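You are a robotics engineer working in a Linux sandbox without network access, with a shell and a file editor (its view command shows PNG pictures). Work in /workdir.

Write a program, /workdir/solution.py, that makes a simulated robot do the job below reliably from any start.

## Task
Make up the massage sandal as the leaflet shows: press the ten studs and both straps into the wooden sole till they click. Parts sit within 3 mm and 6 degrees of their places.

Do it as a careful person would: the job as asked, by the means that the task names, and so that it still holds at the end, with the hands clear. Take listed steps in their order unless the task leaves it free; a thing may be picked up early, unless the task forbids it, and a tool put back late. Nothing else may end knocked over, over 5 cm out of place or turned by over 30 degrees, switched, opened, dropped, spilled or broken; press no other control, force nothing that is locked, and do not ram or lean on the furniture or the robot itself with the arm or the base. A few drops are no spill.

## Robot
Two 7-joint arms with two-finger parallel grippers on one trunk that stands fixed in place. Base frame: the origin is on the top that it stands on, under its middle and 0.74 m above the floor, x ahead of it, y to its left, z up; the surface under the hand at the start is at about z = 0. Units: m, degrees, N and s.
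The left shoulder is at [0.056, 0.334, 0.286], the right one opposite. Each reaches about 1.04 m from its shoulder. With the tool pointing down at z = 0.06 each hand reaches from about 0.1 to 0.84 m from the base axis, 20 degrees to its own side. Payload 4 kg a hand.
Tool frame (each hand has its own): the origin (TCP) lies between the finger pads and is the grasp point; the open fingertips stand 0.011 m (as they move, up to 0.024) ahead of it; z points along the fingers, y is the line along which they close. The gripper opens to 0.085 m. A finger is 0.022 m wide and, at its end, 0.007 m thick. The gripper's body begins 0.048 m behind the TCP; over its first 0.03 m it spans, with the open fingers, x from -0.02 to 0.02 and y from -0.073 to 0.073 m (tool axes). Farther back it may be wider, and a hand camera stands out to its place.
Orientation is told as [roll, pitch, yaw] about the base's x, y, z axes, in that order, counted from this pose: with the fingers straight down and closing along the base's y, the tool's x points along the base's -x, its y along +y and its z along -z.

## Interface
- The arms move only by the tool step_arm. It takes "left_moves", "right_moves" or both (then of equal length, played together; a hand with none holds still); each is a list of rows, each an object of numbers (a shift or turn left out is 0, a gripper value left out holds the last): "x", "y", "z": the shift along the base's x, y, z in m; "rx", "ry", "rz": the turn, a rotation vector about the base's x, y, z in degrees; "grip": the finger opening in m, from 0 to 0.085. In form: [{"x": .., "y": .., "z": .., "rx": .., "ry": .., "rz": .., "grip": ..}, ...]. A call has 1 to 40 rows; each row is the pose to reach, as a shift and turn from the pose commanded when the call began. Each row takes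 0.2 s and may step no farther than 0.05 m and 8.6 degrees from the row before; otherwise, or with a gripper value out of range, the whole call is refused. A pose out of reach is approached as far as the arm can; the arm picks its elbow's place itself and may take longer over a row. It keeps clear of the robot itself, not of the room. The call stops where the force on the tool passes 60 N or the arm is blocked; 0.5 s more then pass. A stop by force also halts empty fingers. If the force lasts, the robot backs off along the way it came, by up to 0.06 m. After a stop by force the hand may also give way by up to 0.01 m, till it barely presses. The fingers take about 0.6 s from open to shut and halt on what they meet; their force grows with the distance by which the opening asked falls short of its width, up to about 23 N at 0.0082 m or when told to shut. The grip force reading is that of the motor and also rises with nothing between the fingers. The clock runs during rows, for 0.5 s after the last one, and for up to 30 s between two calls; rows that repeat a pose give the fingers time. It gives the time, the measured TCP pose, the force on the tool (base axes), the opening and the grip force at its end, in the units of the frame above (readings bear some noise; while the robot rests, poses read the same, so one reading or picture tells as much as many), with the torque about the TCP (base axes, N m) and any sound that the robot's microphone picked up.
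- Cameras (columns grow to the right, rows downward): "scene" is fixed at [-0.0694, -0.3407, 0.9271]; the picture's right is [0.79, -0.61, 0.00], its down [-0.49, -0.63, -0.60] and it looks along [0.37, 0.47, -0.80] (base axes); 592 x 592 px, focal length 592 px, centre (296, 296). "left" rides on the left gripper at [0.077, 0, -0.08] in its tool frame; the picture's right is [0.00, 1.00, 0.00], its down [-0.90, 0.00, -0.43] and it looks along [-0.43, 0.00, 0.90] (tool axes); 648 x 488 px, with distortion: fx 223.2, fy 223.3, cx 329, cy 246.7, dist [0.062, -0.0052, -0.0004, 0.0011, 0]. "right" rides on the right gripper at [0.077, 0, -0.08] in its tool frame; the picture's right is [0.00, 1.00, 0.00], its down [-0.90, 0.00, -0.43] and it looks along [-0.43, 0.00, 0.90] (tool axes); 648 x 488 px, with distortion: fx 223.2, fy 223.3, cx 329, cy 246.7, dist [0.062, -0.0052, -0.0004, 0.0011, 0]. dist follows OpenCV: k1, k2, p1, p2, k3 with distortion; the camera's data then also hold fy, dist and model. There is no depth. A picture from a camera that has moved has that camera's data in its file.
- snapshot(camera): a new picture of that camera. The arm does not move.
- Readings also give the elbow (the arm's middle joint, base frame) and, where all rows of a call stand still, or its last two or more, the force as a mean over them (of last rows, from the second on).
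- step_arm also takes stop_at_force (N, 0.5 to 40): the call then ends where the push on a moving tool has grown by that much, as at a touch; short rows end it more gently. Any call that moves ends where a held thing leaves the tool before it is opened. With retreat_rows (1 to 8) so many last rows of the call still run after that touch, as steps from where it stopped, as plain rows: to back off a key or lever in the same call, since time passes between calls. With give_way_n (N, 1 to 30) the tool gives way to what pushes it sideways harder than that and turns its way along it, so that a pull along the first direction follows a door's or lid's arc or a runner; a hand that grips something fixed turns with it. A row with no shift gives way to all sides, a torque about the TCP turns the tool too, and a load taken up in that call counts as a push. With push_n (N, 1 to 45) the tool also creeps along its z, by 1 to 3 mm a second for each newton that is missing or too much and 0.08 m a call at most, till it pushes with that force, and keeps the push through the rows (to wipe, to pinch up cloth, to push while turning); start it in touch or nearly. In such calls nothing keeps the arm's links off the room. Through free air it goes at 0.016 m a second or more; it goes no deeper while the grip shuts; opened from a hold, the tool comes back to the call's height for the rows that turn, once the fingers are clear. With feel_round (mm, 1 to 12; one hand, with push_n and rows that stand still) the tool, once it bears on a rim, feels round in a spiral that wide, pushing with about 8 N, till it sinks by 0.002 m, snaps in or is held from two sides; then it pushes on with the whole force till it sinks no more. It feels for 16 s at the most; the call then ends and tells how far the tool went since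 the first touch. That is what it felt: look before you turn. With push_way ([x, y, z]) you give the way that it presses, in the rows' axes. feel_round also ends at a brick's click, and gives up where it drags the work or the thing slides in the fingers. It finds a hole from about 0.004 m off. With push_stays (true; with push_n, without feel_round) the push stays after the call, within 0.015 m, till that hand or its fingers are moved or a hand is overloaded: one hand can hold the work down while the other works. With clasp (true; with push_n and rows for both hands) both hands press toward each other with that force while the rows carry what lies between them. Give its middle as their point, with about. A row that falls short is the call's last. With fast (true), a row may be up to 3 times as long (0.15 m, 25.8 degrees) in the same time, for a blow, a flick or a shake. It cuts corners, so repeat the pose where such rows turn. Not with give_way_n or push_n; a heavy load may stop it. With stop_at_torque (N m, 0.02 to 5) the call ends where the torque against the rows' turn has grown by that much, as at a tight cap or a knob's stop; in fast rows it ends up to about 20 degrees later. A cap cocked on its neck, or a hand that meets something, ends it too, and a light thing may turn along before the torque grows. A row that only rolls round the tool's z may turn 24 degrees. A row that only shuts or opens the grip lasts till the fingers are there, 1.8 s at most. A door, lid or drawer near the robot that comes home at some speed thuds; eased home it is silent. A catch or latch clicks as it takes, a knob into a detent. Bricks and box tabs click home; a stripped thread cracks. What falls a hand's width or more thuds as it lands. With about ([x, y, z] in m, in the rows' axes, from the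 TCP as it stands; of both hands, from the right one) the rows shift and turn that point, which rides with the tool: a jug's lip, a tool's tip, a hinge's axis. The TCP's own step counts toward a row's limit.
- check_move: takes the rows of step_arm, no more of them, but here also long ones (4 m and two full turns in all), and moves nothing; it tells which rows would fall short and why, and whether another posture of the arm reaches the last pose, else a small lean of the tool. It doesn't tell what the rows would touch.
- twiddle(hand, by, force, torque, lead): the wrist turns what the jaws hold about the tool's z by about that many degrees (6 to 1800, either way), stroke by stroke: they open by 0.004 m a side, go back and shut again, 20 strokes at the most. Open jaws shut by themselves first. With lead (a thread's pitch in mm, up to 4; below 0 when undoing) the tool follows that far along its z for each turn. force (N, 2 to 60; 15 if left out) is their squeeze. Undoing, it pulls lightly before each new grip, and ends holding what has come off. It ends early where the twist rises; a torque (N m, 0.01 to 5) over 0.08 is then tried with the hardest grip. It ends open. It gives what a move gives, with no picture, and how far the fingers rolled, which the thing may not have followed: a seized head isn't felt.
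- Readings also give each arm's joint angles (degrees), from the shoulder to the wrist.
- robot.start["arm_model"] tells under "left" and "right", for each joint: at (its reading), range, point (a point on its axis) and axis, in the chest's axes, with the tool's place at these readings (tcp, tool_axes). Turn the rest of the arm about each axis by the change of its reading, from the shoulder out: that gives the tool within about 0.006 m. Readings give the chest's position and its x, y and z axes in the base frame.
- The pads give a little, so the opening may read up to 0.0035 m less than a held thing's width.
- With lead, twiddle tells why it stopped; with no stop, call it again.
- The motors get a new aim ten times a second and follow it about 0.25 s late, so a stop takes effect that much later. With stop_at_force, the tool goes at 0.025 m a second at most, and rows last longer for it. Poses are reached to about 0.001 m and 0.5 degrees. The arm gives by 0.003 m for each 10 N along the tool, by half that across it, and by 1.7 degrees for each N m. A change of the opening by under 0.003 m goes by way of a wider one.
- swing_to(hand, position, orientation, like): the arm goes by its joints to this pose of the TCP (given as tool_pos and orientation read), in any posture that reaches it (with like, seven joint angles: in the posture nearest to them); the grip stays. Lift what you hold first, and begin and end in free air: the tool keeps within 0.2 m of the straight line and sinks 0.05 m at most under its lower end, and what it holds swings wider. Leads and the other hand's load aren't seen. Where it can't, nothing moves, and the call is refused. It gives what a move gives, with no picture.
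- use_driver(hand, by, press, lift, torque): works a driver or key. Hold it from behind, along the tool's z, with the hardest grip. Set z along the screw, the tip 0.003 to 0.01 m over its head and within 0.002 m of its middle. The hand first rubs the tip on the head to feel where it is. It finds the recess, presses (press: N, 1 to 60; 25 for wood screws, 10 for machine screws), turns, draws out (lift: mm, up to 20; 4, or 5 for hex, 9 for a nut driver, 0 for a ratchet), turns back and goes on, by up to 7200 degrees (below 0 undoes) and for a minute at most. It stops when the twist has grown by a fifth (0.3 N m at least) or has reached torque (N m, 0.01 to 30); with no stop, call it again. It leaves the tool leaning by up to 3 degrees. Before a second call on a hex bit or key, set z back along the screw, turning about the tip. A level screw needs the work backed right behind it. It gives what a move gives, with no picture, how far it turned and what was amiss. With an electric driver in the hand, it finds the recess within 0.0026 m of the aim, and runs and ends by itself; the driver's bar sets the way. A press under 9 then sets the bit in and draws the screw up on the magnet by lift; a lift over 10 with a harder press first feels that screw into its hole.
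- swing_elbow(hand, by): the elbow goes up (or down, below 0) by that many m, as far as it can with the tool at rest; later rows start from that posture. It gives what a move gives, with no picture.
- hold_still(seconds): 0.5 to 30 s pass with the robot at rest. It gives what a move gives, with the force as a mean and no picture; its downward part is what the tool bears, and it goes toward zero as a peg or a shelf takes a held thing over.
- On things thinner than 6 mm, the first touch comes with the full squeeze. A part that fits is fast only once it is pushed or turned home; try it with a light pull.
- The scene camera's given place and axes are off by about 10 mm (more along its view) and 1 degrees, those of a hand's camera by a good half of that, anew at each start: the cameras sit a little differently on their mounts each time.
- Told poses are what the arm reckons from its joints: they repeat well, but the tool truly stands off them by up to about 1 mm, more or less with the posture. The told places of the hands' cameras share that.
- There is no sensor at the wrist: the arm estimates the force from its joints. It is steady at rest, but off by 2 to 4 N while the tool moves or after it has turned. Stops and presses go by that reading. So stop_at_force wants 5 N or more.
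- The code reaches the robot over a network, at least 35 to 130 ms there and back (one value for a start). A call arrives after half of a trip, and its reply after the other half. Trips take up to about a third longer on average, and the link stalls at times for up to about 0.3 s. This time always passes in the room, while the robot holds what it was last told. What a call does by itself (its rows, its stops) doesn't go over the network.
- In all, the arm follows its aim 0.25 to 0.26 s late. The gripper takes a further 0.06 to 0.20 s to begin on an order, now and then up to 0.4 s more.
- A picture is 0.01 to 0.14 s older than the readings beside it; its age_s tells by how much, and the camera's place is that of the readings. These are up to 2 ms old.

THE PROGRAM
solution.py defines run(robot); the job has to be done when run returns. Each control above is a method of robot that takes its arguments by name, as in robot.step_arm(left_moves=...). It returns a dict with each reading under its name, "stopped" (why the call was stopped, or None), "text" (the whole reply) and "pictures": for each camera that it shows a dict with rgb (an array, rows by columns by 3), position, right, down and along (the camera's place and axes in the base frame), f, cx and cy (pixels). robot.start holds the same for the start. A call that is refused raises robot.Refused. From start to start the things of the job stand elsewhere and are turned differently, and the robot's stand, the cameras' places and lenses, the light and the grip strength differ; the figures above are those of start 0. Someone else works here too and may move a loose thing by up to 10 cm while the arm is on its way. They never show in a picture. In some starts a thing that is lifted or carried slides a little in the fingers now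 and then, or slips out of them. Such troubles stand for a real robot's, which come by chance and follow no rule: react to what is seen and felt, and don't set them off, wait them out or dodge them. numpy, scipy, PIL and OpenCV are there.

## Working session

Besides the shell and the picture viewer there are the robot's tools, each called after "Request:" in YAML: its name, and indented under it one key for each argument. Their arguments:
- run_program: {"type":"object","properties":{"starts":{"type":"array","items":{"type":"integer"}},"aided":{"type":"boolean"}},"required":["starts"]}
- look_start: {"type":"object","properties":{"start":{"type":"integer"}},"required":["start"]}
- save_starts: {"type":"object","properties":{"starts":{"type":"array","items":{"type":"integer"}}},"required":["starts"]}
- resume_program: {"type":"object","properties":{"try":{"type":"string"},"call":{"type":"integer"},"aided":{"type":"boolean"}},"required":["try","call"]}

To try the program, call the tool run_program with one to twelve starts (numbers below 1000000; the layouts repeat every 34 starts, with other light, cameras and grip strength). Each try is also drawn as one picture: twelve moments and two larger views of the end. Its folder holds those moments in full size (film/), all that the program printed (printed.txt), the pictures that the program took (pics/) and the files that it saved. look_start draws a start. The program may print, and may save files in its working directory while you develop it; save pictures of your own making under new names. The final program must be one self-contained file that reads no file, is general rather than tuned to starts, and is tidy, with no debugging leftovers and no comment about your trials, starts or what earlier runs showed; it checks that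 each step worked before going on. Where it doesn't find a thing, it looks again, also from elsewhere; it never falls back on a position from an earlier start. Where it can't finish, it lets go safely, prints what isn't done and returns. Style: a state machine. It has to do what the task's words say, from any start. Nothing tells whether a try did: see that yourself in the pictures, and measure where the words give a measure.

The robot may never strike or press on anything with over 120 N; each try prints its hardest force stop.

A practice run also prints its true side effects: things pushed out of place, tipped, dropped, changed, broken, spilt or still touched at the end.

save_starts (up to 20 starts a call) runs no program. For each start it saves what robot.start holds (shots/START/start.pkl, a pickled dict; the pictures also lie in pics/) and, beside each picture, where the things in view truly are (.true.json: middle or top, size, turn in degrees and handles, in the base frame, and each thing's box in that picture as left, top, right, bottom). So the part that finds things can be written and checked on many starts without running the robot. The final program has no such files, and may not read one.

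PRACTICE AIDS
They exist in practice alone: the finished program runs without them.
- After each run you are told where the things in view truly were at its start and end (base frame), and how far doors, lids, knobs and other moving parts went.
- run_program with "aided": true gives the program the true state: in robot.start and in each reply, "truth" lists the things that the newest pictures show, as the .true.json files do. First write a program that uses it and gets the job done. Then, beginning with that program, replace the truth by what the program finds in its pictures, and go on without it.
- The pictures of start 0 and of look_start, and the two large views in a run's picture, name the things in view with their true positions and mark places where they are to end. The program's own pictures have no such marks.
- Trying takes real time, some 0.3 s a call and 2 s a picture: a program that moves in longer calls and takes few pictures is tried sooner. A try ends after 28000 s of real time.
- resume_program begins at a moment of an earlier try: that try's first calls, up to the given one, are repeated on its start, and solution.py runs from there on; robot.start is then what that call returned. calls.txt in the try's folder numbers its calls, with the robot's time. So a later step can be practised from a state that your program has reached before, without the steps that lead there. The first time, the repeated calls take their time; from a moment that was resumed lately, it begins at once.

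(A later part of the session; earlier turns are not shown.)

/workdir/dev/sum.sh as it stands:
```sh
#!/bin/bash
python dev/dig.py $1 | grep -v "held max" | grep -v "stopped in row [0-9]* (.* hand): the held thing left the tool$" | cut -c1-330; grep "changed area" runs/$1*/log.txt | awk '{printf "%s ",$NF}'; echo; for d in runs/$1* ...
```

Request:
run_program:
  starts: [192,193,194,195,196,197,198,199,200,201,203,204]

```text
start 192: the program ran to its end; ended at 1096 s after 477 calls; force stops 0; side effects: none; picture: runs/044_start192/film.png
truly, at the start (base frame, m): wooden sole middle [0.303, 0.196, 0.014], turned -90.0 degrees; red massage stud middle [0.172, -0.145, 0.012], turned 125.0 degrees; blue massage stud middle [0.221, 0.38, 0.012], turned -26.0 degrees; blue massage stud middle [0.443, 0.062, 0.012], turned 151.0 degrees; yellow massage stud middle [0.487, 0.475, 0.014], turned -32.0 degrees; yellow massage stud middle [0.418, 0.199, 0.014], turned -140.0 degrees; red massage stud middle [0.387, 0.64, 0.012], turned -77.0 degrees; red massage stud middle [0.23, 0.548, 0.02], turned 26.0 degrees; blue massage stud middle [0.18, 0.119, 0.012], turned 38.0 degrees; yellow massage stud middle [0.222, -0.057, 0.014], turned 30.0 degrees; blue massage stud middle [0.427, 0.509, 0.012], turned -57.0 degrees; brown instep strap middle [0.161, 0.456, 0.035], turned 68.0 degrees; black toe strap middle [0.414, -0.192, 0.028], turned 170.0 degrees; sandal parts board middle [0.323, -0.103, 0.009], turned -99.0 degrees; sandal leaflet middle [0.596, 0.125, 0.133], turned -81.0 degrees; sandal parts board middle [0.323, 0.455, 0.009], turned -90.0 degrees
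truly, at the end (base frame, m): wooden sole middle [0.302, 0.195, 0.014], turned -90.0 degrees; red massage stud middle [0.322, 0.157, 0.03], turned 98.0 degrees; blue massage stud middle [0.318, 0.267, 0.03], turned -94.0 degrees; blue massage stud middle [0.303, 0.126, 0.03], turned 34.0 degrees; yellow massage stud middle [0.322, 0.088, 0.032], turned 25.0 degrees; yellow massage stud middle [0.297, 0.235, 0.032], turned 146.0 degrees; red massage stud middle [0.28, 0.157, 0.03], turned -147.0 degrees; red massage stud middle [0.301, 0.301, 0.03], turned -9.0 degrees; blue massage stud middle [0.284, 0.267, 0.03], turned 90.0 degrees; yellow massage stud middle [0.297, 0.195, 0.032], turned -38.0 degrees; blue massage stud middle [0.288, 0.093, 0.03], turned 2.0 degrees; brown instep strap middle [0.297, 0.195, 0.053], turned 90.0 degrees; black toe strap middle [0.303, 0.126, 0.046], turned 90.0 degrees; cream tray middle [0.183, 0.935, 0.018], turned -90.0 degrees; sandal parts board middle [0.323, 0.455, 0.009], turned -90.0 degrees
254 LIFT: the red part is not in the fingers as it should be
791 INSPECT: the yellow part is not where it was seen
1096 The sandal is made up.
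rss 245 MB cpu 148

start 193: the program ran to its end; ended at 784 s after 337 calls; force stops 0; side effects: none; picture: runs/044_start193/film.png
truly, at the start (base frame, m): wooden sole middle [0.276, 0.132, 0.014], turned -93.0 degrees; red massage stud middle [0.112, -0.112, 0.012], turned 175.0 degrees; blue massage stud middle [0.296, 0.297, 0.012], turned 93.0 degrees; blue massage stud middle [0.431, -0.096, 0.012], turned 12.0 degrees; yellow massage stud middle [0.389, 0.208, 0.014], turned -87.0 degrees; yellow massage stud middle [0.138, -0.236, 0.014], turned -161.0 degrees; red massage stud middle [0.181, 0.221, 0.012], turned -141.0 degrees; red massage stud middle [0.193, 0.595, 0.012], turned -54.0 degrees; blue massage stud middle [0.503, -0.173, 0.012], turned 112.0 degrees; yellow massage stud middle [0.391, 0.157, 0.014], turned 70.0 degrees; blue massage stud middle [0.406, 0.466, 0.012], turned -68.0 degrees; brown instep strap middle [0.142, 0.491, 0.035], turned -140.0 degrees; black toe strap middle [0.42, -0.252, 0.028], turned -47.0 degrees; sandal leaflet middle [0.547, 0.152, 0.133], turned -96.0 degrees; sandal parts board middle [0.276, -0.136, 0.009], turned -95.0 degrees; sandal parts board middle [0.273, 0.405, 0.009], turned -90.0 degrees
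truly, at the end (base frame, m): wooden sole middle [0.275, 0.133, 0.014], turned -93.0 degrees; red massage stud middle [0.251, 0.096, 0.03], turned -71.0 degrees; blue massage stud middle [0.295, 0.204, 0.03], turned 156.0 degrees; blue massage stud middle [0.261, 0.206, 0.03], turned -41.0 degrees; yellow massage stud middle [0.272, 0.173, 0.032], turned -153.0 degrees; yellow massage stud middle [0.289, 0.025, 0.032], turned 166.0 degrees; red massage stud middle [0.28, 0.239, 0.03], turned 67.0 degrees; red massage stud middle [0.293, 0.094, 0.03], turned 101.0 degrees; yellow massage stud middle [0.27, 0.133, 0.032], turned 101.0 degrees; blue massage stud middle [0.255, 0.032, 0.03], turned 83.0 degrees; brown instep strap middle [0.27, 0.133, 0.053], turned 87.0 degrees; black toe strap middle [0.272, 0.064, 0.046], turned -93.0 degrees
188 INSERT: something is in the way above the sole
783 The sandal is made up.
rss 211 MB cpu 98

start 194: the program ran to its end; ended at 880 s after 388 calls; force stops 0; side effects: none; picture: runs/044_start194/film.png
truly, at the start (base frame, m): wooden sole middle [0.289, 0.178, 0.014], turned -80.0 degrees; red massage stud middle [0.318, -0.241, 0.012], turned -11.0 degrees; blue massage stud middle [0.144, 0.348, 0.012], turned 58.0 degrees; blue massage stud middle [0.156, 0.027, 0.012], turned -72.0 degrees; yellow massage stud middle [0.187, 0.388, 0.014], turned -51.0 degrees; yellow massage stud middle [0.256, 0.056, 0.007], turned 3.0 degrees; red massage stud middle [0.456, 0.358, 0.012], turned 139.0 degrees; red massage stud middle [0.369, 0.356, 0.02], turned 68.0 degrees; blue massage stud middle [0.397, 0.314, 0.012], turned -53.0 degrees; yellow massage stud middle [0.224, -0.048, 0.014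], turned -21.0 degrees; brown instep strap middle [0.212, 0.628, 0.035], turned 89.0 degrees; black toe strap middle [0.232, -0.174, 0.013], turned 178.0 degrees; sandal parts board middle [0.336, -0.088, 0.009], turned -87.0 degrees; sandal leaflet middle [0.582, 0.113, 0.133], turned -93.0 degrees; sandal parts board middle [0.323, 0.455, 0.009], turned -90.0 degrees; upturned shoe middle [0.478, -0.33, 0.08], turned -90.0 degrees
truly, at the end (base frame, m): wooden sole middle [0.289, 0.178, 0.014], turned -81.0 degrees; red massage stud middle [0.315, 0.143, 0.03], turned 25.0 degrees; blue massage stud middle [0.294, 0.251, 0.03], turned 15.0 degrees; blue massage stud middle [0.302, 0.11, 0.03], turned 1.0 degrees; yellow massage stud middle [0.278, 0.216, 0.032], turned 178.0 degrees; yellow massage stud middle [0.327, 0.075, 0.032], turned -94.0 degrees; red massage stud middle [0.274, 0.137, 0.03], turned 173.0 degrees; red massage stud middle [0.271, 0.282, 0.03], turned 108.0 degrees; blue massage stud middle [0.292, 0.075, 0.03], turned -17.0 degrees; yellow massage stud middle [0.285, 0.177, 0.032], turned -85.0 degrees; blue massage stud middle [0.26, 0.246, 0.03], turned 10.0 degrees; brown instep strap middle [0.285, 0.177, 0.053], turned -80.0 degrees; black toe strap middle [0.302, 0.11, 0.046], turned -81.0 degrees; cream tray middle [0.183, 0.935, 0.018], turned -90.0 degrees; sandal parts board middle [0.323, 0.455, 0.009], turned -90.0 degrees
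879 The sandal is made up.
rss 252 MB cpu 124

start 195: the program ran to its end; ended at 637 s after 287 calls; force stops 0; side effects: none; picture: runs/044_start195/film.png
truly, at the start (base frame, m): wooden sole middle [0.33, 0.185, 0.014], turned -88.0 degrees; red massage stud middle [0.529, -0.079, 0.012], turned 25.0 degrees; blue massage stud middle [0.487, 0.48, 0.012], turned -81.0 degrees; blue massage stud middle [0.219, 0.039, 0.012], turned 79.0 degrees; yellow massage stud middle [0.433, 0.286, 0.014], turned 104.0 degrees; yellow massage stud middle [0.454, -0.118, 0.014], turned -165.0 degrees; red massage stud middle [0.197, 0.124, 0.012], turned 131.0 degrees; red massage stud middle [0.366, 0.555, 0.02], turned -3.0 degrees; blue massage stud middle [0.369, 0.005, 0.02], turned 58.0 degrees; yellow massage stud middle [0.43, 0.183, 0.014], turned 91.0 degrees; blue massage stud middle [0.243, 0.323, 0.012], turned 51.0 degrees; brown instep strap middle [0.151, 0.473, 0.035], turned -170.0 degrees; black toe strap middle [0.193, -0.141, 0.028], turned 33.0 degrees; sandal parts board middle [0.323, 0.455, 0.009], turned -90.0 degrees; sandal parts board middle [0.323, -0.095, 0.009], turned -90.0 degrees; sandal leaflet middle [0.608, 0.23, 0.133], turned -85.0 degrees
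truly, at the end (base frame, m): wooden sole middle [0.328, 0.182, 0.014], turned -88.0 degrees; red massage stud middle [0.308, 0.143, 0.03], turned 39.0 degrees; blue massage stud middle [0.318, 0.079, 0.03], turned -120.0 degrees; blue massage stud middle [0.308, 0.253, 0.03], turned 111.0 degrees; yellow massage stud middle [0.322, 0.221, 0.032], turned -2.0 degrees; yellow massage stud middle [0.352, 0.075, 0.032], turned -92.0 degrees; red massage stud middle [0.324, 0.288, 0.03], turned 171.0 degrees; red massage stud middle [0.35, 0.144, 0.03], turned -50.0 degrees; yellow massage stud middle [0.323, 0.181, 0.032], turned 151.0 degrees; blue massage stud middle [0.342, 0.254, 0.03], turned 4.0 degrees; brown instep strap middle [0.323, 0.181, 0.053], turned 92.0 degrees; black toe strap middle [0.332, 0.113, 0.046], turned 92.0 degrees; cream tray middle [0.183, 0.935, 0.018], turned -90.0 degrees; sandal parts board middle [0.323, 0.455, 0.009], turned -90.0 degrees
637 The sandal is made up.
rss 215 MB cpu 65

start 196: the program ran to its end; ended at 669 s after 293 calls; force stops 0; side effects: none; picture: runs/044_start196/film.png
truly, at the start (base frame, m): wooden sole middle [0.312, 0.19, 0.014], turned -80.0 degrees; red massage stud middle [0.369, -0.201, 0.012], turned -29.0 degrees; blue massage stud middle [0.463, 0.508, 0.012], turned 100.0 degrees; blue massage stud middle [0.208, -0.161, 0.012], turned -66.0 degrees; yellow massage stud middle [0.426, -0.079, 0.014], turned 126.0 degrees; red massage stud middle [0.187, 0.165, 0.012], turned 157.0 degrees; red massage stud middle [0.456, 0.404, 0.012], turned -136.0 degrees; blue massage stud middle [0.477, -0.074, 0.012], turned -96.0 degrees; yellow massage stud middle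 [0.195, 0.122, 0.014], turned 98.0 degrees; blue massage stud middle [0.421, 0.481, 0.012], turned 146.0 degrees; brown instep strap middle [0.129, 0.414, 0.035], turned -91.0 degrees; black toe strap middle [0.191, -0.049, 0.028], turned -1.0 degrees; sandal parts board middle [0.323, -0.095, 0.009], turned -90.0 degrees; sandal parts board middle [0.323, 0.455, 0.009], turned -90.0 degrees; sandal leaflet middle [0.602, 0.146, 0.133], turned -89.0 degrees; upturned shoe middle [0.478, -0.33, 0.08], turned -90.0 degrees
truly, at the end (base frame, m): wooden sole middle [0.312, 0.191, 0.014], turned -80.0 degrees; red massage stud middle [0.338, 0.157, 0.03], turned -82.0 degrees; blue massage stud middle [0.315, 0.265, 0.03], turned 38.0 degrees; yellow massage stud middle [0.35, 0.089, 0.032], turned -169.0 degrees; yellow massage stud middle [0.3, 0.23, 0.032], turned 60.0 degrees; red massage stud middle [0.293, 0.295, 0.03], turned 167.0 degrees; red massage stud middle [0.297, 0.15, 0.03], turned -170.0 degrees; blue massage stud middle [0.316, 0.088, 0.03], turned 153.0 degrees; yellow massage stud middle [0.307, 0.19, 0.032], turned 45.0 degrees; blue massage stud middle [0.282, 0.259, 0.03], turned -171.0 degrees; brown instep strap middle [0.307, 0.19, 0.053], turned -80.0 degrees; black toe strap middle [0.325, 0.123, 0.046], turned 100.0 degrees; sandal parts board middle [0.323, 0.455, 0.009], turned -90.0 degrees
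668 The sandal is made up.
rss 214 MB cpu 67

start 197: the program ran to its end; ended at 789 s after 343 calls; force stops 0; side effects: none; picture: runs/044_start197/film.png
truly, at the start (base frame, m): wooden sole middle [0.329, 0.199, 0.014], turned -95.0 degrees; red massage stud middle [0.436, -0.029, 0.012], turned 138.0 degrees; blue massage stud middle [0.183, 0.431, 0.012], turned -168.0 degrees; blue massage stud middle [0.433, -0.21, 0.012], turned -8.0 degrees; yellow massage stud middle [0.433, 0.263, 0.014], turned 17.0 degrees; yellow massage stud middle [0.226, 0.18, 0.014], turned 107.0 degrees; red massage stud middle [0.463, 0.457, 0.012], turned -173.0 degrees; red massage stud middle [0.237, 0.24, 0.012], turned -122.0 degrees; blue massage stud middle [0.234, 0.105, 0.012], turned 62.0 degrees; yellow massage stud middle [0.405, 0.009, 0.014], turned 41.0 degrees; blue massage stud middle [0.434, 0.307, 0.012], turned 141.0 degrees; brown instep strap middle [0.447, 0.574, 0.018], turned 38.0 degrees; black toe strap middle [0.145, 0.036, 0.028], turned 174.0 degrees; sandal parts board middle [0.323, -0.095, 0.009], turned -90.0 degrees; sandal parts board middle [0.328, 0.464, 0.009], turned -96.0 degrees; sandal leaflet middle [0.615, 0.179, 0.133], turned -91.0 degrees
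truly, at the end (base frame, m): wooden sole middle [0.33, 0.2, 0.014], turned -94.0 degrees; red massage stud middle [0.347, 0.161, 0.03], turned 156.0 degrees; blue massage stud middle [0.351, 0.271, 0.03], turned 43.0 degrees; yellow massage stud middle [0.342, 0.092, 0.032], turned 12.0 degrees; yellow massage stud middle [0.328, 0.24, 0.032], turned 25.0 degrees; red massage stud middle [0.305, 0.164, 0.03], turned 172.0 degrees; red massage stud middle [0.337, 0.306, 0.03], turned -159.0 degrees; blue massage stud middle [0.318, 0.273, 0.03], turned 120.0 degrees; yellow massage stud middle [0.325, 0.2, 0.032], turned 12.0 degrees; blue massage stud middle [0.308, 0.099, 0.03], turned -136.0 degrees; brown instep strap middle [0.325, 0.2, 0.053], turned 85.0 degrees; black toe strap middle [0.326, 0.131, 0.046], turned 86.0 degrees; sandal parts board middle [0.328, 0.464, 0.009], turned -96.0 degrees
523 INSERT: something is in the way above the sole
788 The sandal is made up.
rss 212 MB cpu 95

start 198: the program ran to its end; ended at 966 s after 429 calls; force stops 0; side effects: none; picture: runs/044_start198/film.png
truly, at the start (base frame, m): wooden sole middle [0.324, 0.178, 0.014], turned -90.0 degrees; red massage stud middle [0.23, -0.199, 0.012], turned 83.0 degrees; blue massage stud middle [0.218, 0.066, 0.012], turned -55.0 degrees; blue massage stud middle [0.305, 0.009, 0.012], turned 94.0 degrees; yellow massage stud middle [0.405, 0.144, 0.014], turned -147.0 degrees; yellow massage stud middle [0.222, 0.227, 0.014], turned 151.0 degrees; red massage stud middle [0.445, 0.203, 0.012], turned -153.0 degrees; red massage stud middle [0.223, 0.289, 0.012], turned 31.0 degrees; blue massage stud middle [0.435, -0.152, 0.008],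 turned -83.0 degrees; yellow massage stud middle [0.182, 0.028, 0.014], turned -161.0 degrees; blue massage stud middle [0.157, 0.451, 0.012], turned -79.0 degrees; brown instep strap middle [0.245, 0.619, 0.035], turned -89.0 degrees; black toe strap middle [0.44, 0.019, 0.028], turned 178.0 degrees; sandal leaflet middle [0.597, 0.227, 0.133], turned -82.0 degrees; sandal parts board middle [0.323, -0.095, 0.009], turned -90.0 degrees; sandal parts board middle [0.329, 0.466, 0.009], turned -85.0 degrees
truly, at the end (base frame, m): wooden sole middle [0.323, 0.179, 0.014], turned -89.0 degrees; red massage stud middle [0.302, 0.141, 0.03], turned -4.0 degrees; blue massage stud middle [0.304, 0.251, 0.03], turned -18.0 degrees; yellow massage stud middle [0.344, 0.073, 0.032], turned -117.0 degrees; yellow massage stud middle [0.318, 0.179, 0.032], turned 157.0 degrees; red massage stud middle [0.344, 0.142, 0.03], turned -84.0 degrees; red massage stud middle [0.321, 0.285, 0.03], turned -150.0 degrees; blue massage stud middle [0.31, 0.077, 0.03], turned -119.0 degrees; yellow massage stud middle [0.318, 0.219, 0.032], turned -11.0 degrees; blue massage stud middle [0.338, 0.252, 0.03], turned 127.0 degrees; brown instep strap middle [0.318, 0.179, 0.053], turned 91.0 degrees; black toe strap middle [0.325, 0.11, 0.046], turned 91.0 degrees; cream tray middle [0.183, 0.935, 0.018], turned -90.0 degrees; sandal parts board middle [0.329, 0.466, 0.009], turned -85.0 degrees
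769 CARRY: the left arm did not get through: stopped in row 24 (left hand): the held thing left the tool; the comm
966 The sandal is made up.
rss 249 MB cpu 127

start 199: the program ran to its end; ended at 946 s after 435 calls; force stops 0; side effects: none; picture: runs/044_start199/film.png
truly, at the start (base frame, m): wooden sole middle [0.301, 0.177, 0.014], turned -89.0 degrees; red massage stud middle [0.177, 0.059, 0.012], turned -109.0 degrees; blue massage stud middle [0.38, 0.347, 0.012], turned -125.0 degrees; blue massage stud middle [0.202, 0.247, 0.012], turned -43.0 degrees; yellow massage stud middle [0.426, 0.307, 0.014], turned 41.0 degrees; yellow massage stud middle [0.431, 0.223, 0.014], turned -64.0 degrees; red massage stud middle [0.28, 0.614, 0.012], turned 113.0 degrees; red massage stud middle [0.136, 0.372, 0.012], turned -109.0 degrees; blue massage stud middle [0.426, -0.02, 0.008], turned -85.0 degrees; yellow massage stud middle [0.497, -0.06, 0.014], turned -6.0 degrees; blue massage stud middle [0.4, 0.074, 0.012], turned 79.0 degrees; brown instep strap middle [0.47, 0.53, 0.035], turned -168.0 degrees; black toe strap middle [0.333, -0.176, 0.035], turned -51.0 degrees; sandal parts board middle [0.323, 0.455, 0.009], turned -90.0 degrees; sandal parts board middle [0.319, -0.092, 0.009], turned -86.0 degrees; sandal leaflet middle [0.588, 0.225, 0.133], turned -95.0 degrees
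truly, at the end (base frame, m): wooden sole middle [0.301, 0.177, 0.014], turned -90.0 degrees; red massage stud middle [0.3, 0.283, 0.03], turned -73.0 degrees; blue massage stud middle [0.283, 0.249, 0.03], turned 160.0 degrees; blue massage stud middle [0.317, 0.248, 0.03], turned -98.0 degrees; yellow massage stud middle [0.296, 0.177, 0.032], turned -18.0 degrees; red massage stud middle [0.278, 0.139, 0.03], turned 30.0 degrees; red massage stud middle [0.32, 0.138, 0.03], turned -140.0 degrees; blue massage stud middle [0.286, 0.075, 0.03], turned -123.0 degrees; yellow massage stud middle [0.32, 0.069, 0.032], turned 46.0 degrees; brown instep strap middle [0.296, 0.177, 0.053], turned 89.0 degrees; black toe strap middle [0.301, 0.108, 0.046], turned -91.0 degrees; sandal parts board middle [0.323, 0.455, 0.009], turned -90.0 degrees
175 CARRY: the left arm did not get through: stopped in row 11 (left hand): the held thing left the tool; the comm
946 The sandal is made up.
rss 245 MB cpu 127

start 200: the program ran to its end; ended at 891 s after 412 calls; force stops 0; side effects: none; picture: runs/044_start200/film.png
truly, at the start (base frame, m): wooden sole middle [0.281, 0.193, 0.014], turned -109.0 degrees; red massage stud middle [0.427, 0.025, 0.012], turned 90.0 degrees; blue massage stud middle [0.423, 0.224, 0.012], turned 136.0 degrees; blue massage stud middle [0.373, 0.004, 0.02], turned 170.0 degrees; yellow massage stud middle [0.095, -0.005, 0.014], turned -72.0 degrees; red massage stud middle [0.417, 0.457, 0.02], turned 64.0 degrees; red massage stud middle [0.194, 0.392, 0.012], turned -9.0 degrees; blue massage stud middle [0.442, 0.076, 0.012], turned -82.0 degrees; yellow massage stud middle [0.43, 0.134, 0.014], turned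 61.0 degrees; brown instep strap middle [0.318, 0.594, 0.035], turned -93.0 degrees; black toe strap middle [0.205, -0.157, 0.028], turned 180.0 degrees; sandal parts board middle [0.323, 0.455, 0.009], turned -90.0 degrees; sandal parts board middle [0.323, -0.095, 0.009], turned -90.0 degrees; sandal leaflet middle [0.603, 0.147, 0.133], turned -99.0 degrees; upturned shoe middle [0.478, -0.33, 0.08], turned -90.0 degrees
truly, at the end (base frame, m): wooden sole middle [0.28, 0.192, 0.014], turned -109.0 degrees; red massage stud middle [0.247, 0.163, 0.03], turned 131.0 degrees; blue massage stud middle [0.286, 0.266, 0.03], turned -172.0 degrees; yellow massage stud middle [0.288, 0.232, 0.032], turned 11.0 degrees; yellow massage stud middle [0.275, 0.194, 0.032], turned 106.0 degrees; red massage stud middle [0.313, 0.293, 0.03], turned 21.0 degrees; red massage stud middle [0.286, 0.15, 0.03], turned -63.0 degrees; blue massage stud middle [0.233, 0.1, 0.03], turned 2.0 degrees; yellow massage stud middle [0.264, 0.084, 0.032], turned 60.0 degrees; blue massage stud middle [0.318, 0.255, 0.03], turned -18.0 degrees; brown instep strap middle [0.275, 0.194, 0.053], turned 72.0 degrees; black toe strap middle [0.258, 0.127, 0.046], turned -109.0 degrees; sandal parts board middle [0.323, 0.455, 0.009], turned -90.0 degrees
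890 The sandal is made up.
rss 250 MB cpu 95

start 201: the program ran to its end; ended at 779 s after 356 calls; force stops 0; side effects: none; picture: runs/044_start201/film.png
truly, at the start (base frame, m): wooden sole middle [0.314, 0.157, 0.014], turned 103.0 degrees; red massage stud middle [0.196, 0.098, 0.012], turned -96.0 degrees; blue massage stud middle [0.164, 0.319, 0.012], turned -54.0 degrees; blue massage stud middle [0.447, -0.058, 0.012], turned 8.0 degrees; yellow massage stud middle [0.439, 0.217, 0.014], turned -122.0 degrees; yellow massage stud middle [0.21, -0.226, 0.007], turned -90.0 degrees; red massage stud middle [0.479, 0.379, 0.012], turned -127.0 degrees; red massage stud middle [0.204, 0.324, 0.012], turned -104.0 degrees; blue massage stud middle [0.444, 0.004, 0.012], turned -7.0 degrees; yellow massage stud middle [0.486, -0.157, 0.014], turned -150.0 degrees; blue massage stud middle [0.438, 0.115, 0.012], turned -151.0 degrees; brown instep strap middle [0.159, 0.248, 0.035], turned 71.0 degrees; black toe strap middle [0.211, -0.057, 0.028], turned 124.0 degrees; sandal parts board middle [0.323, -0.145, 0.009], turned -90.0 degrees; sandal leaflet middle [0.61, 0.188, 0.133], turned -91.0 degrees; upturned shoe middle [0.478, -0.38, 0.08], turned -90.0 degrees
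truly, at the end (base frame, m): wooden sole middle [0.315, 0.157, 0.014], turned 103.0 degrees; red massage stud middle [0.328, 0.198, 0.03], turned -89.0 degrees; blue massage stud middle [0.315, 0.083, 0.03], turned -122.0 degrees; blue massage stud middle [0.306, 0.259, 0.03], turned -51.0 degrees; yellow massage stud middle [0.329, 0.119, 0.032], turned -60.0 degrees; yellow massage stud middle [0.32, 0.158, 0.032], turned -57.0 degrees; red massage stud middle [0.287, 0.189, 0.03], turned 66.0 degrees; red massage stud middle [0.339, 0.053, 0.03], turned -94.0 degrees; blue massage stud middle [0.298, 0.224, 0.03], turned -77.0 degrees; yellow massage stud middle [0.271, 0.256, 0.032], turned 113.0 degrees; blue massage stud middle [0.348, 0.09, 0.03], turned -100.0 degrees; brown instep strap middle [0.32, 0.158, 0.053], turned 103.0 degrees; black toe strap middle [0.298, 0.224, 0.046], turned -77.0 degrees
779 The sandal is made up.
rss 249 MB cpu 88

start 203: the program ran to its end; ended at 832 s after 375 calls; force stops 0; side effects: none; picture: runs/044_start203/film.png
truly, at the start (base frame, m): wooden sole middle [0.322, 0.184, 0.014], turned -96.0 degrees; red massage stud middle [0.211, 0.204, 0.012], turned 162.0 degrees; blue massage stud middle [0.183, 0.163, 0.012], turned -136.0 degrees; blue massage stud middle [0.226, 0.045, 0.012], turned -76.0 degrees; yellow massage stud middle [0.431, 0.296, 0.014], turned 95.0 degrees; yellow massage stud middle [0.447, 0.05, 0.014], turned -166.0 degrees; red massage stud middle [0.192, 0.522, 0.012], turned 147.0 degrees; red massage stud middle [0.157, 0.31, 0.012], turned 58.0 degrees; blue massage stud middle [0.195, -0.047, 0.012], turned -24.0 degrees; yellow massage stud middle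 [0.399, 0.057, 0.007], turned 0.0 degrees; blue massage stud middle [0.437, 0.356, 0.012], turned 63.0 degrees; brown instep strap middle [0.478, 0.461, 0.035], turned -113.0 degrees; black toe strap middle [0.437, -0.045, 0.028], turned 1.0 degrees; sandal parts board middle [0.323, -0.095, 0.009], turned -90.0 degrees; sandal parts board middle [0.323, 0.455, 0.009], turned -90.0 degrees; sandal leaflet middle [0.617, 0.194, 0.133], turned -85.0 degrees
truly, at the end (base frame, m): wooden sole middle [0.323, 0.184, 0.014], turned -96.0 degrees; red massage stud middle [0.297, 0.149, 0.03], turned -136.0 degrees; blue massage stud middle [0.346, 0.254, 0.03], turned -19.0 degrees; blue massage stud middle [0.317, 0.116, 0.03], turned -170.0 degrees; yellow massage stud middle [0.332, 0.076, 0.032], turned -140.0 degrees; red massage stud middle [0.339, 0.145, 0.03], turned 176.0 degrees; red massage stud middle [0.332, 0.29, 0.03], turned 52.0 degrees; blue massage stud middle [0.312, 0.258, 0.03], turned 25.0 degrees; yellow massage stud middle [0.318, 0.185, 0.032], turned 51.0 degrees; blue massage stud middle [0.298, 0.084, 0.03], turned 110.0 degrees; brown instep strap middle [0.318, 0.185, 0.053], turned -96.0 degrees; black toe strap middle [0.317, 0.116, 0.046], turned 84.0 degrees; cream tray middle [0.183, 0.935, 0.018], turned -90.0 degrees; sandal parts board middle [0.323, 0.455, 0.009], turned -90.0 degrees
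369 CARRY: the blue part is not in the fingers as it should be
831 The sandal is made up.
rss 245 MB cpu 94

start 204: the program ran to its end; ended at 750 s after 317 calls; force stops 0; side effects: none; picture: runs/044_start204/film.png
truly, at the start (base frame, m): wooden sole middle [0.371, 0.142, 0.014], turned -105.0 degrees; red massage stud middle [0.127, 0.083, 0.012], turned -23.0 degrees; blue massage stud middle [0.21, 0.061, 0.012], turned 50.0 degrees; blue massage stud middle [0.211, -0.151, 0.012], turned 89.0 degrees; yellow massage stud middle [0.213, 0.099, 0.014], turned 4.0 degrees; yellow massage stud middle [0.197, -0.113, 0.014], turned 87.0 degrees; red massage stud middle [0.442, 0.551, 0.012], turned 123.0 degrees; red massage stud middle [0.207, 0.267, 0.012], turned 117.0 degrees; blue massage stud middle [0.313, -0.245, 0.02], turned -169.0 degrees; yellow massage stud middle [0.438, -0.042, 0.014], turned 0.0 degrees; blue massage stud middle [0.224, 0.332, 0.012], turned -5.0 degrees; brown instep strap middle [0.196, 0.408, 0.035], turned 155.0 degrees; black toe strap middle [0.441, -0.202, 0.013], turned 178.0 degrees; sandal leaflet middle [0.595, 0.105, 0.133], turned -91.0 degrees; sandal parts board middle [0.323, -0.145, 0.009], turned -90.0 degrees; sandal parts board middle [0.323, 0.405, 0.009], turned -90.0 degrees
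truly, at the end (base frame, m): wooden sole middle [0.369, 0.14, 0.014], turned -105.0 degrees; red massage stud middle [0.337, 0.109, 0.03], turned 25.0 degrees; blue massage stud middle [0.37, 0.214, 0.03], turned 135.0 degrees; yellow massage stud middle [0.364, 0.141, 0.032], turned 5.0 degrees; yellow massage stud middle [0.374, 0.18, 0.032], turned 134.0 degrees; red massage stud middle [0.378, 0.098, 0.03], turned -22.0 degrees; red massage stud middle [0.396, 0.243, 0.03], turned -86.0 degrees; blue massage stud middle [0.328, 0.045, 0.03], turned -134.0 degrees; yellow massage stud middle [0.36, 0.032, 0.032], turned -34.0 degrees; blue massage stud middle [0.403, 0.205, 0.03], turned -86.0 degrees; brown instep strap middle [0.364, 0.141, 0.053], turned 75.0 degrees; black toe strap middle [0.351, 0.073, 0.046], turned -105.0 degrees
750 The sandal is made up.
rss 214 MB cpu 76
```

```bash
cd /workdir; dev/sum.sh 044
```

```text
--- 044_start192
  254.0 !!! LIFT: the red part is not in the fingers as it should be
  791.8 !!! INSPECT: the yellow part is not where it was seen
   red:l15 red:l0 red:l0 red/t90:l90(w22,c45)> red/t90:l35(w20,c11)> red:l0 blu:l30 blu:r0 blu:l0 blu:l0 yel:l0 yel:r0 yel/t90:l43(w14,c13)> yel:l0 bla:r0 bro:l30
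--- 044_start193
  188.2 !!! INSERT: something is in the way above the sole
  287.0 == press m17 0
   red:r0 red:r15 red:l0 blu:r0 blu:r0 blu:r0 blu:l0 yel:l0 yel:l0 yel:r30 bla:r0 bro:l30
--- 044_start194
   red:l15 red:l0 red:l0 blu:l40 blu:l15 blu:r0 blu:l0 yel:l30 yel/t90:l90(w21,c46)> yel:r0 yel/t90:l43(w14,c13)> yel:l0 bla/t90:l87(w5,c18)> bla/t42:l0 bro:l0
--- 044_start195
  276.4 felt [-0.0012, -0.0048, -0.0006]
   red:r0 red:r0 red:l0 blu:l15 blu:l0 blu:l0 blu:l0 yel:l0 yel:l0 yel:r0 bla:l0 bro:l30
--- 044_start196
  264.1 felt [-0.0021, -0.0015, -0.0095]
   red:l15 red:l0 red:r15 blu:l0 blu:l30 blu:l0 blu:r0 yel:r0 yel:r0 yel:l15 bla:r0 bro:l45
--- 044_start197
  29.7 survey #7 F [5.7, 14.4, 3.1] 
  48.0 survey #15 F [6.5, 11.9, 3.0] 
  50.6 survey #17 F [7.9, 12.8, 3.5] 
  124.0 calibrate #47 F [6.7, 12.7, 2.6] 
  163.7 inspect #54 F [6.2, 12.4, 2.3] 
  169.1 approach #56 F [5.0, 13.4, 1.8] 
  257.8 inspect #109 F [-5.5, -16.7, -2.5] 
  523.3 !!! INSERT: something is in the way above the sole
  615.0 == press m98 9
  642.2 inspect #281 F [-2.0, -13.9, -2.1] 
   red:l15 red:l0 red:l0 blu:l30 blu:r0 blu:r0 blu:l0 yel:r0 yel:r0 yel:l0 bla:r30 bro/t90:l76(w5,c14)> bro/t45:l0
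--- 044_start198
  769.0 !!! CARRY: the left arm did not get through: stopped in row 24 (left hand): the held thing left the tool; the commanded pose is now the measured
   red:r0 red:l0 red:l0 blu:l30 blu:l0 blu:l0 blu/t90:r90(w16,c28)> blu/t90:r43(w16,c13)> blu:r0 yel:r0 yel:r0 yel:l0 bla:l0 bro:l0 bro/t90:l45(w8,c14)> bro/t40:l0
--- 044_start199
  175.4 !!! CARRY: the left arm did not get through: stopped in row 11 (left hand): the held thing left the tool; the commanded pose is now the measured
   red:l40 red:r0 red/t55:l72(w20,c46)> red:l0 red/t55:l30 blu:r0 blu/t90:l90(w16,c28)> blu:l15 blu/t90:l43(w16,c12)> blu:l0 blu:l0 yel:l0 yel:l0 yel:r0 bla/t8:r0 bro:l0
--- 044_start200
  520.4 felt [-0.0026, -0.0005, -0.0098]
   red/t180:l135(w20,c32)> red:l0 red:r0 red/t180:l135(w20,c31)> red/t90:l35(w20,c12)> red:l0 blu:l30 blu:r0 blu:r0 blu:l0 yel:l15 yel:l35(w14,c12)> yel:r0 yel:l0 bla:l0 bro:l0
--- 044_start201
  178.2 felt [-0.0025, -0.0007, -0.0095]
  306.7 felt [-0.0012, 0.0022, -0.0096]
   red:l30 red:r0 red:l0 blu:l40 blu:l0 blu:l0 blu:r0 yel/t90:l90(w14,c29)> yel:l0 yel/t90:l43(w14,c12)> yel:l0 yel:r0 bla:r0 bro:l30
--- 044_start203
  369.2 !!! CARRY: the blue part is not in the fingers as it should be
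   red:l30 red:r0 red:l15 blu:r0 blu:r0 blu:r0 blu:l0 blu:l0 yel:l0 yel/t90:l43(w14,c17)> yel:r0 yel:r0 bla:r0 bro:l0
--- 044_start204
  634.9 set_down #264 F [-3.6, 0.8, 1.9] stopped in row 3 (left hand): the force on the tool changed by as much
   red:r0 red:r0 red:l0 blu:l30 blu:r0 blu:l0 blu:r0 yel:l0 yel:l0 yel:l0 bla/t90:l74(w5,c17)> bla/t42:l0 bro:l30
0 
12/0 12/0 12/0 12/0 12/0 12/0 12/0 12/0 12/0 12/0 12/0 12/0 
```

```bash
cd /workdir && cat dev/build.sh && dev/build.sh && python dev/lint.py; wc solution.py src/*; ls
```

```text
#!/bin/bash
# usage: build.sh [extra files...]  -> dev/sol.py (pure) and solution.py (pure + extras)
cd /workdir; cat src/*.py > dev/sol.py; cat src/*.py "$@" > solution.py; python -m py_compile solution.py; rm -rf __pycache__
never loaded []
undefined set()
longest [(119, 1386), (119, 1535), (119, 1648), (120, 784), (120, 902), (120, 1369), (120, 1530), (120, 1566)] 0
  1890  10837  92571 solution.py
    33    186   1382 src/a_head.py
   145    599   5120 src/b_geom.py
   143    971   6990 src/c_shapes.py
   274   1601  13947 src/d_arm.py
   207   1303  10893 src/e_view.py
   326   2109  17678 src/f_find.py
   286   2054  15624 src/g_plan.py
   476   2014  20937 src/h_job.py
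  3780  21674 185142 total
dev
log.txt
pics
runs
shots
solution.py
src
start0
v
```

```bash
cd /workdir && cat src/a_head* src/d_arm* 
```

```text
"""Makes up the massage sandal: ten studs and two straps are pressed into the wooden sole."""
import re
import time
from collections import Counter, namedtuple
from contextlib import suppress
from enum import Enum, auto
from functools import cached_property, lru_cache, partial
from heapq import heappop, heappush
from itertools import chain, islice, product

import cv2
import numpy as np
from scipy import ndimage
from scipy.optimize import least_squares
from scipy.sparse.csgraph import dijkstra
from scipy.spatial import cKDTree
from scipy.spatial.transform import Rotation

MM = 0.001
UP = np.array([0.0, 0.0, 1.0])
FINGERS_DOWN = np.diag([-1.0, 1.0, -1.0])

SOLE_TOP = 28 * MM
LEAFLET_STEPS = [
    ("red", [(-106.3, -1.7)]), ("red", [(37.5, -21.5)]), ("red", [(37.3, 20.2)]),
    ("blue", [(-72.5, 15.6)]), ("blue", [(-72.2, -18.3)]), ("blue", [(68.3, 1.5)]), ("blue", [(101.3, -13.3)]),
    ("yellow", [(-40.4, -5.2)]), ("yellow", [(-0.5, -5.0)]), ("yellow", [(106.1, 20.7)]),
    ("black", [(68.6, -41.4), (68.1, 44.2)]), ("brown", [(-0.3, -40.8), (-0.7, 31.1)]),
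]
HOLES = np.array([hole for _, holes in LEAFLET_STEPS for hole in holes]) * MM
HOLE_KINDS = np.array([kind for kind, holes in LEAFLET_STEPS for _ in holes])
HOLE_STEPS = np.array([step for step, (_, holes) in enumerate(LEAFLET_STEPS) for _ in holes])
PART_COUNTS = Counter(kind for kind, _ in LEAFLET_STEPS)


# ------------------------------------------------------------------------------------ arms

WIDE_OPEN = 85 * MM
HIGH = 0.32
AMPLE_ROOM = np.array([20, 42]) * MM  # to what lies below the hand, and to what rises beside it
LEAST_ROOM = 10 * MM
CARRY_TOLL = 800  # degrees of joint travel for each metre of height: a part is carried low, in case it slips
FAILURE_STRAIN = 4
NO_LOAD = np.zeros((0, 3))
GIVE_PER_NEWTON = np.array([0.15, 0.15, 0.3]) * MM
JOINT_LOWS = np.array([-125, -60, 0, 25, -140, 12, -162])
JOINT_HIGHS = np.array([125, 110, 0, 142, 140, 112, 162])


class Setback(Exception):
    """A step did not work out; the robot has to take stock before it goes on."""


class NoWay(Setback):
    """A move was given up before the arm had stirred."""


class Arm:
    """One arm, moved through postures with the elbow straight above the line from shoulder to wrist."""

    def __init__(self, robot, name):
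        self.robot, self.name, self.reading = robot, name, robot.start
        model = robot.start["arm_model"][name]
        points = np.array(model["point"] + [model["tcp"]]) + robot.start["chest position"]
        self.shoulder = np.r_[points[0, :2], points[1, 2]]
        self.upper, self.fore, self.hand = length(np.diff(points[1::2], axis=0))
        self.side = -np.sign(model["axis"][0][2])
        self.parking = pointing_down(np.r_[self.shoulder[:2], HIGH] + turn_z(self.side * 72) @ [0.42, 0, 0],
                                     self.side * 170)
        self.aim = self.pose
        self.camera_mount = Pose()
        self.load = NO_LOAD
        self.clicked, self.clicks, self.popped_at = False, 0, None
        self.failures = []

    def read(self, what):
        return np.array(self.reading[f"{self.name}_{what}"], float)

    @property
    def pose(self):
        turn = Rotation.from_euler("xyz", self.read("orientation"), degrees=True).as_matrix()
        return Pose(self.read("tool_pos"), turn @ FINGERS_DOWN)

    @property
    def gap(self):
        return float(self.read("finger_gap"))

    @property
    def is_parked(self):
        return self.is_at(self.parking, 10 * MM, 3)

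    @property
    def is_twisted(self):
        """Whether the upper arm has rolled so far that the first joint is apt to run into its end."""
        return abs(self.read("joint angles")[2]) > 85

    def skeleton(self, joints):
        """The elbow, the wrist and the tool's pose at these joint angles."""
        upper = turn_z(-self.side * joints[0]) @ turn_y(joints[1])
        fore = upper @ turn_y(joints[3])
        tool = fore @ turn_z(self.side * joints[4]) @ turn_y(joints[5]) @ turn_z(self.side * joints[6] + 180)
        elbow = self.shoulder + self.upper * upper[:, 2]
        wrist = elbow + self.fore * fore[:, 2]
        return elbow, wrist, Pose(wrist + self.hand * tool[:, 2], tool)

    def joints_for(self, pose):
        wrist = pose.p - self.hand * pose.R[:, 2] - self.shoulder
        cosine = (wrist @ wrist - self.upper ** 2 - self.fore ** 2) / (2 * self.upper * self.fore)
        bend = np.degrees(np.arccos(np.clip(cosine, -1, 1)))
        lean = angle_between(wrist, UP) - heading(turn_z(bend) @ [self.fore, 0, 0] + [self.upper, 0, 0])
        rest = (turn_z(heading(wrist)) @ turn_y(lean + bend)).T @ pose.R
        twist, nod = heading(rest[:, 2]), angle_between(rest[:, 2], UP)
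        roll = wrap(heading((turn_z(twist) @ turn_y(nod)).T @ rest[:, 0]) - 180)
        return np.array([-self.side * heading(wrist), lean, 0, bend, self.side * twist, nod, self.side * roll])

    def strain(self, pose):
        """Zero for an easy pose; more where a move has failed and toward the joints' limits; infinite beyond them."""
        joints = self.joints_for(pose)
        spare = np.minimum(joints - JOINT_LOWS, JOINT_HIGHS - joints)
        if spare.min() < 0:
            return np.inf
        failures = sum(length(failed.p - pose.p) < 30 * MM and length(failed.turn_to(pose)) < 35
                       for failed in self.failures)
        return FAILURE_STRAIN * failures + ramp(spare[3:], np.array([4, 60, 10, 30]), 0) @ [0.5, 0.5, 1, 1]

    def balls(self, pose, gap, with_load=True):
        """The hand, its load and the arm's links as balls: their middles and radii."""
        _, points, radii = hand_shape(round(gap / MM))
        load = self.load if with_load else NO_LOAD
        elbow, wrist, _ = self.skeleton(self.joints_for(pose))
        links = np.vstack([np.linspace(pose.apply([0, 0, -0.16]), wrist, 6), np.linspace(wrist, elbow, 8)])
        return (np.vstack([pose.apply(points), pose.apply(load), links]),
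                np.r_[radii, np.zeros(len(load)), np.linspace(42, 62, 6) * MM, np.full(8, 62 * MM)])

    @cached_property
    def parked_solids(self):
        elbow, wrist, tool = self.skeleton(self.joints_for(self.parking))
        return [Solid(Pose((a + b) / 2, facing(b - a)), (width, width, length(b - a) + 0.08), width / 2)
                for a, b, width in ((self.shoulder, elbow, 0.16), (elbow, wrist, 0.16), (wrist, tool.p, 0.22))]

    def note(self, reply):
        """Keeps the readings. A part snaps as it goes home; it pops as it comes loose, which takes a click back."""
        before, self.reading = self.pose, reply
        for sound in re.findall("snap|click|pop", " ".join(re.findall("heard.*", reply["text"]))):
            self.clicked = sound != "pop"
            self.clicks += 1 if self.clicked else -1
            if not self.clicked:
                self.popped_at = min(before, self.pose, key=lambda pose: pose.p[2])

    def is_at(self, pose, shift, turn):
        return length(self.pose.p - pose.p) < shift and length(pose.turn_to(self.pose)) < turn

    def follow(self, poses, grip=None, **options):
        """Plays the poses as one call. Rows count from the commanded pose, so that is kept track of."""
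        moves = [np.r_[pose.p - self.aim.p, self.aim.turn_to(pose)] for pose in poses]
        rows = [dict(zip(("x", "y", "z", "rx", "ry", "rz"), move.tolist())) for move in moves]
        if grip is not None:
            rows[0]["grip"] = float(grip)
        force_before = self.read("force")
        self.note(self.robot.step_arm(**{f"{self.name}_moves": rows}, **options))
        self.aim = poses[-1] if self.is_at(poses[-1], 1.6 * MM, 0.9) else self.pose
        if self.reading["stopped"] or "push_n" in options:
            push = (self.read("force") - force_before) @ self.pose.R
            self.aim = self.pose @ Pose(-GIVE_PER_NEWTON * push)

    def move(self, pose, step=25 * MM, **options):
        """Goes straight to the pose and tells whether it got there."""
        self.follow(self.aim.line_to(pose, step) + [pose], **options)
        return not self.reading["stopped"] and self.is_at(pose, 5 * MM, 3)

    def settle(self, pose):
        """Takes out what is left of the way to a pose in free air."""
        for _ in range(2):
            if not self.is_at(pose, 0.85 * MM, 0.55):
                self.aim = self.pose
                self.move(pose)

    def touch_down(self, deepest):
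        """Sinks in small steps till something holds the tool back. That is gentler than a stop by force."""
        start, forces = self.aim, [self.read("force")[2]]
        for depth in np.arange(MM / 2, deepest, MM / 2):
            goal = start.shifted(-UP * depth)
            self.follow([goal])
            self.aim = goal
            forces.append(self.read("force")[2])
            if self.pose.p[2] - goal.p[2] > 0.8 * MM and forces[-1] - np.median(forces[:-1]) > 3:
                return

    def set_grip(self, gap):
        self.follow([self.aim], grip=gap)

    def sweep(self, start, end, step=45 * MM, turn=8.0):
        """The tool's poses while all joints go evenly from one set of angles to another."""
        count = int(np.abs(end - start).max() / turn) + 1
        while True:
            poses = [self.skeleton(joints)[2] for joints in np.linspace(start, end, count + 1)]
            excess = max(max(length(a.p - b.p) / step, length(a.turn_to(b)) / turn) for a, b in zip(poses, poses[1:]))
            if excess <= 1:
                return poses[1:]
            count = int(count * excess) + 1

    def way_out(self, pose, room):
        """Poses that lead from a cramped place toward the open."""
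        for _ in range(5):
            if np.all(room(pose) > AMPLE_ROOM):
                return
            tries = [pose.shifted(turn_z(yaw) @ [0.025, 0, 0.01]) for yaw in range(0, 360, 60)]
            tries += [pose.shifted(UP * 0.02).turned(UP * turn, pose.p) for turn in (-15, 0, 15)]
            pose = max(tries, key=lambda trial: (room(trial) - AMPLE_ROOM).min() - self.strain(trial) * MM)
            yield pose

    def detours(self, ends, room):
        """Poses by way of which the arm may get from one end to the other."""
        for end, other_end in zip(ends, ends[::-1]):
            exits = [end, *self.way_out(end, room)]
            yield from exits[1:]
            yield from (exits[-1].shifted(UP * rise) for rise in (0.05, 0.13, 0.3))
            yield end.shifted(other_end.p - end.p + UP * 0.03)
            for (along, reach, z), like in product(((0, 0.29, 0.17), (0.33, 0.27, 0.14), (0, 0.4, 0.38)), ends):
                outward = turn_z(heading(end.p + along * (other_end.p - end.p) - self.shoulder))
                yield pointing_down(self.shoulder * [1, 1, 0] + outward @ [reach, 0, z], heading(like.R[:, 1]) - 90)

    def route(self, goal, obstacles, gap):
        """Joint angles at the corners of a short way to the goal, with ample room wherever its ends allow. Or None."""
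        def room(pose):
            return obstacles.gaps(*self.balls(pose, gap))

        def squeeze(start, end):
            worst = 0
            for pose in self.sweep(start, end, 25 * MM):
                gaps = room(pose)
                if gaps.min() < min(LEAST_ROOM, end_rooms.min()):
                    return np.inf
                away = np.array([length(pose.p - other.p) for other in ends])
                worst = max(worst, *np.minimum(AMPLE_ROOM, (end_rooms + 0.3 * away).min()) - gaps)
            return worst

        ends = [self.aim, goal]
        end_rooms = np.array([room(end).min() - MM for end in ends])
        poses = ends + [pose for pose in self.detours(ends, room)
                        if np.isfinite(self.strain(pose)) and room(pose).min() > min(LEAST_ROOM, end_rooms.min())]
        nodes, tried = np.array([self.joints_for(pose) for pose in poses]), set()
        tolls = np.array([5 + CARRY_TOLL * max(pose.p[2] - 0.14, 0) * bool(len(self.load)) for pose in poses])
        costs = length((nodes[:, None] - nodes) * [1.5, 1.5, 0, 1.5, 1, 1, 1]) + tolls + tolls[:, None]
        while True:
            distances, next_node = dijkstra(costs, indices=1, return_predecessors=True)
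            if not np.isfinite(distances[0]):
                return None
            way = [0]
            while way[-1] != 1:
                way.append(next_node[way[-1]])
            untried = [leg for leg in zip(way, way[1:]) if leg not in tried]
            if not untried:
                return nodes[way]
            a, b = untried[-(len(tried) % 4 // 2)]
            costs[a, b] = costs[b, a] = costs[a, b] + 12 * squeeze(nodes[a], nodes[b]) / MM
            tried |= {(a, b), (b, a)}

    def play(self, poses, grip=None):
        """Follows a long way in several calls, and tells whether it got through."""
        for first in range(0, len(poses), 34):
            piece = poses[first:first + 34]
            self.follow(self.aim.line_to(piece[0], 49 * MM, 8.5) + piece[1:], grip)
            if self.reading["stopped"] or not self.is_at(piece[-1], 8 * MM, 4):
                return False
        return True

    def travel(self, goal, obstacles, grip=None):
        """Goes to the goal round the obstacles. If something is in the way after all, it goes back as it came."""
        corners = self.route(goal, obstacles, max(self.gap, grip or 0))
        if corners is None:
            self.failures.append(goal)
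            raise NoWay(f"the {self.name} arm found no free way")
        poses = [self.aim]
        self.raise_elbow()
        for start, end in zip(corners, corners[1:]):
            poses += self.sweep(start, end, (25 if len(self.load) else 45) * MM) + [self.skeleton(end)[2]]
        if not self.play(poses, grip):
            reason = self.reading["stopped"] or "it fell short"
            if "held thing" not in reason:
                self.failures.append(goal)
                reached = np.argmin([length(self.joints_for(pose) - self.joints_for(self.pose)) for pose in poses])
                self.play(poses[:reached][::-1] + poses[:1])
            raise Setback(f"the {self.name} arm did not get through: {reason}")

    def raise_elbow(self):
        """The elbow drifts sideways as the arm works; this puts it back."""
        if length(self.read("elbow") - self.skeleton(self.joints_for(self.pose))[0]) > 0.08:
            self.aim = self.pose
            self.note(self.robot.swing_elbow(hand=self.name, by=0.3))
            if not self.is_at(self.aim, 2 * MM, 1):
                self.follow([self.aim] * 2)

    def swing_to_parking(self):
        """Goes to the parking place by the joints, which also brings the arm into the posture that travel expects."""
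        orientation = Rotation.from_matrix(self.parking.R @ FINGERS_DOWN).as_euler("xyz", degrees=True)
        self.note(self.robot.swing_to(hand=self.name, position=self.parking.p.tolist(),
                                      orientation=orientation.tolist(), like=self.joints_for(self.parking).tolist()))
        self.aim = self.pose
        if not self.is_parked:
            raise Setback(f"the {self.name} arm did not reach its parking place")

    def look(self):
        time.sleep(0.2)
        reply = self.robot.snapshot(camera=self.name)
        self.note({**self.reading, **reply})
        return View(reply["pictures"][self.name], self)
```

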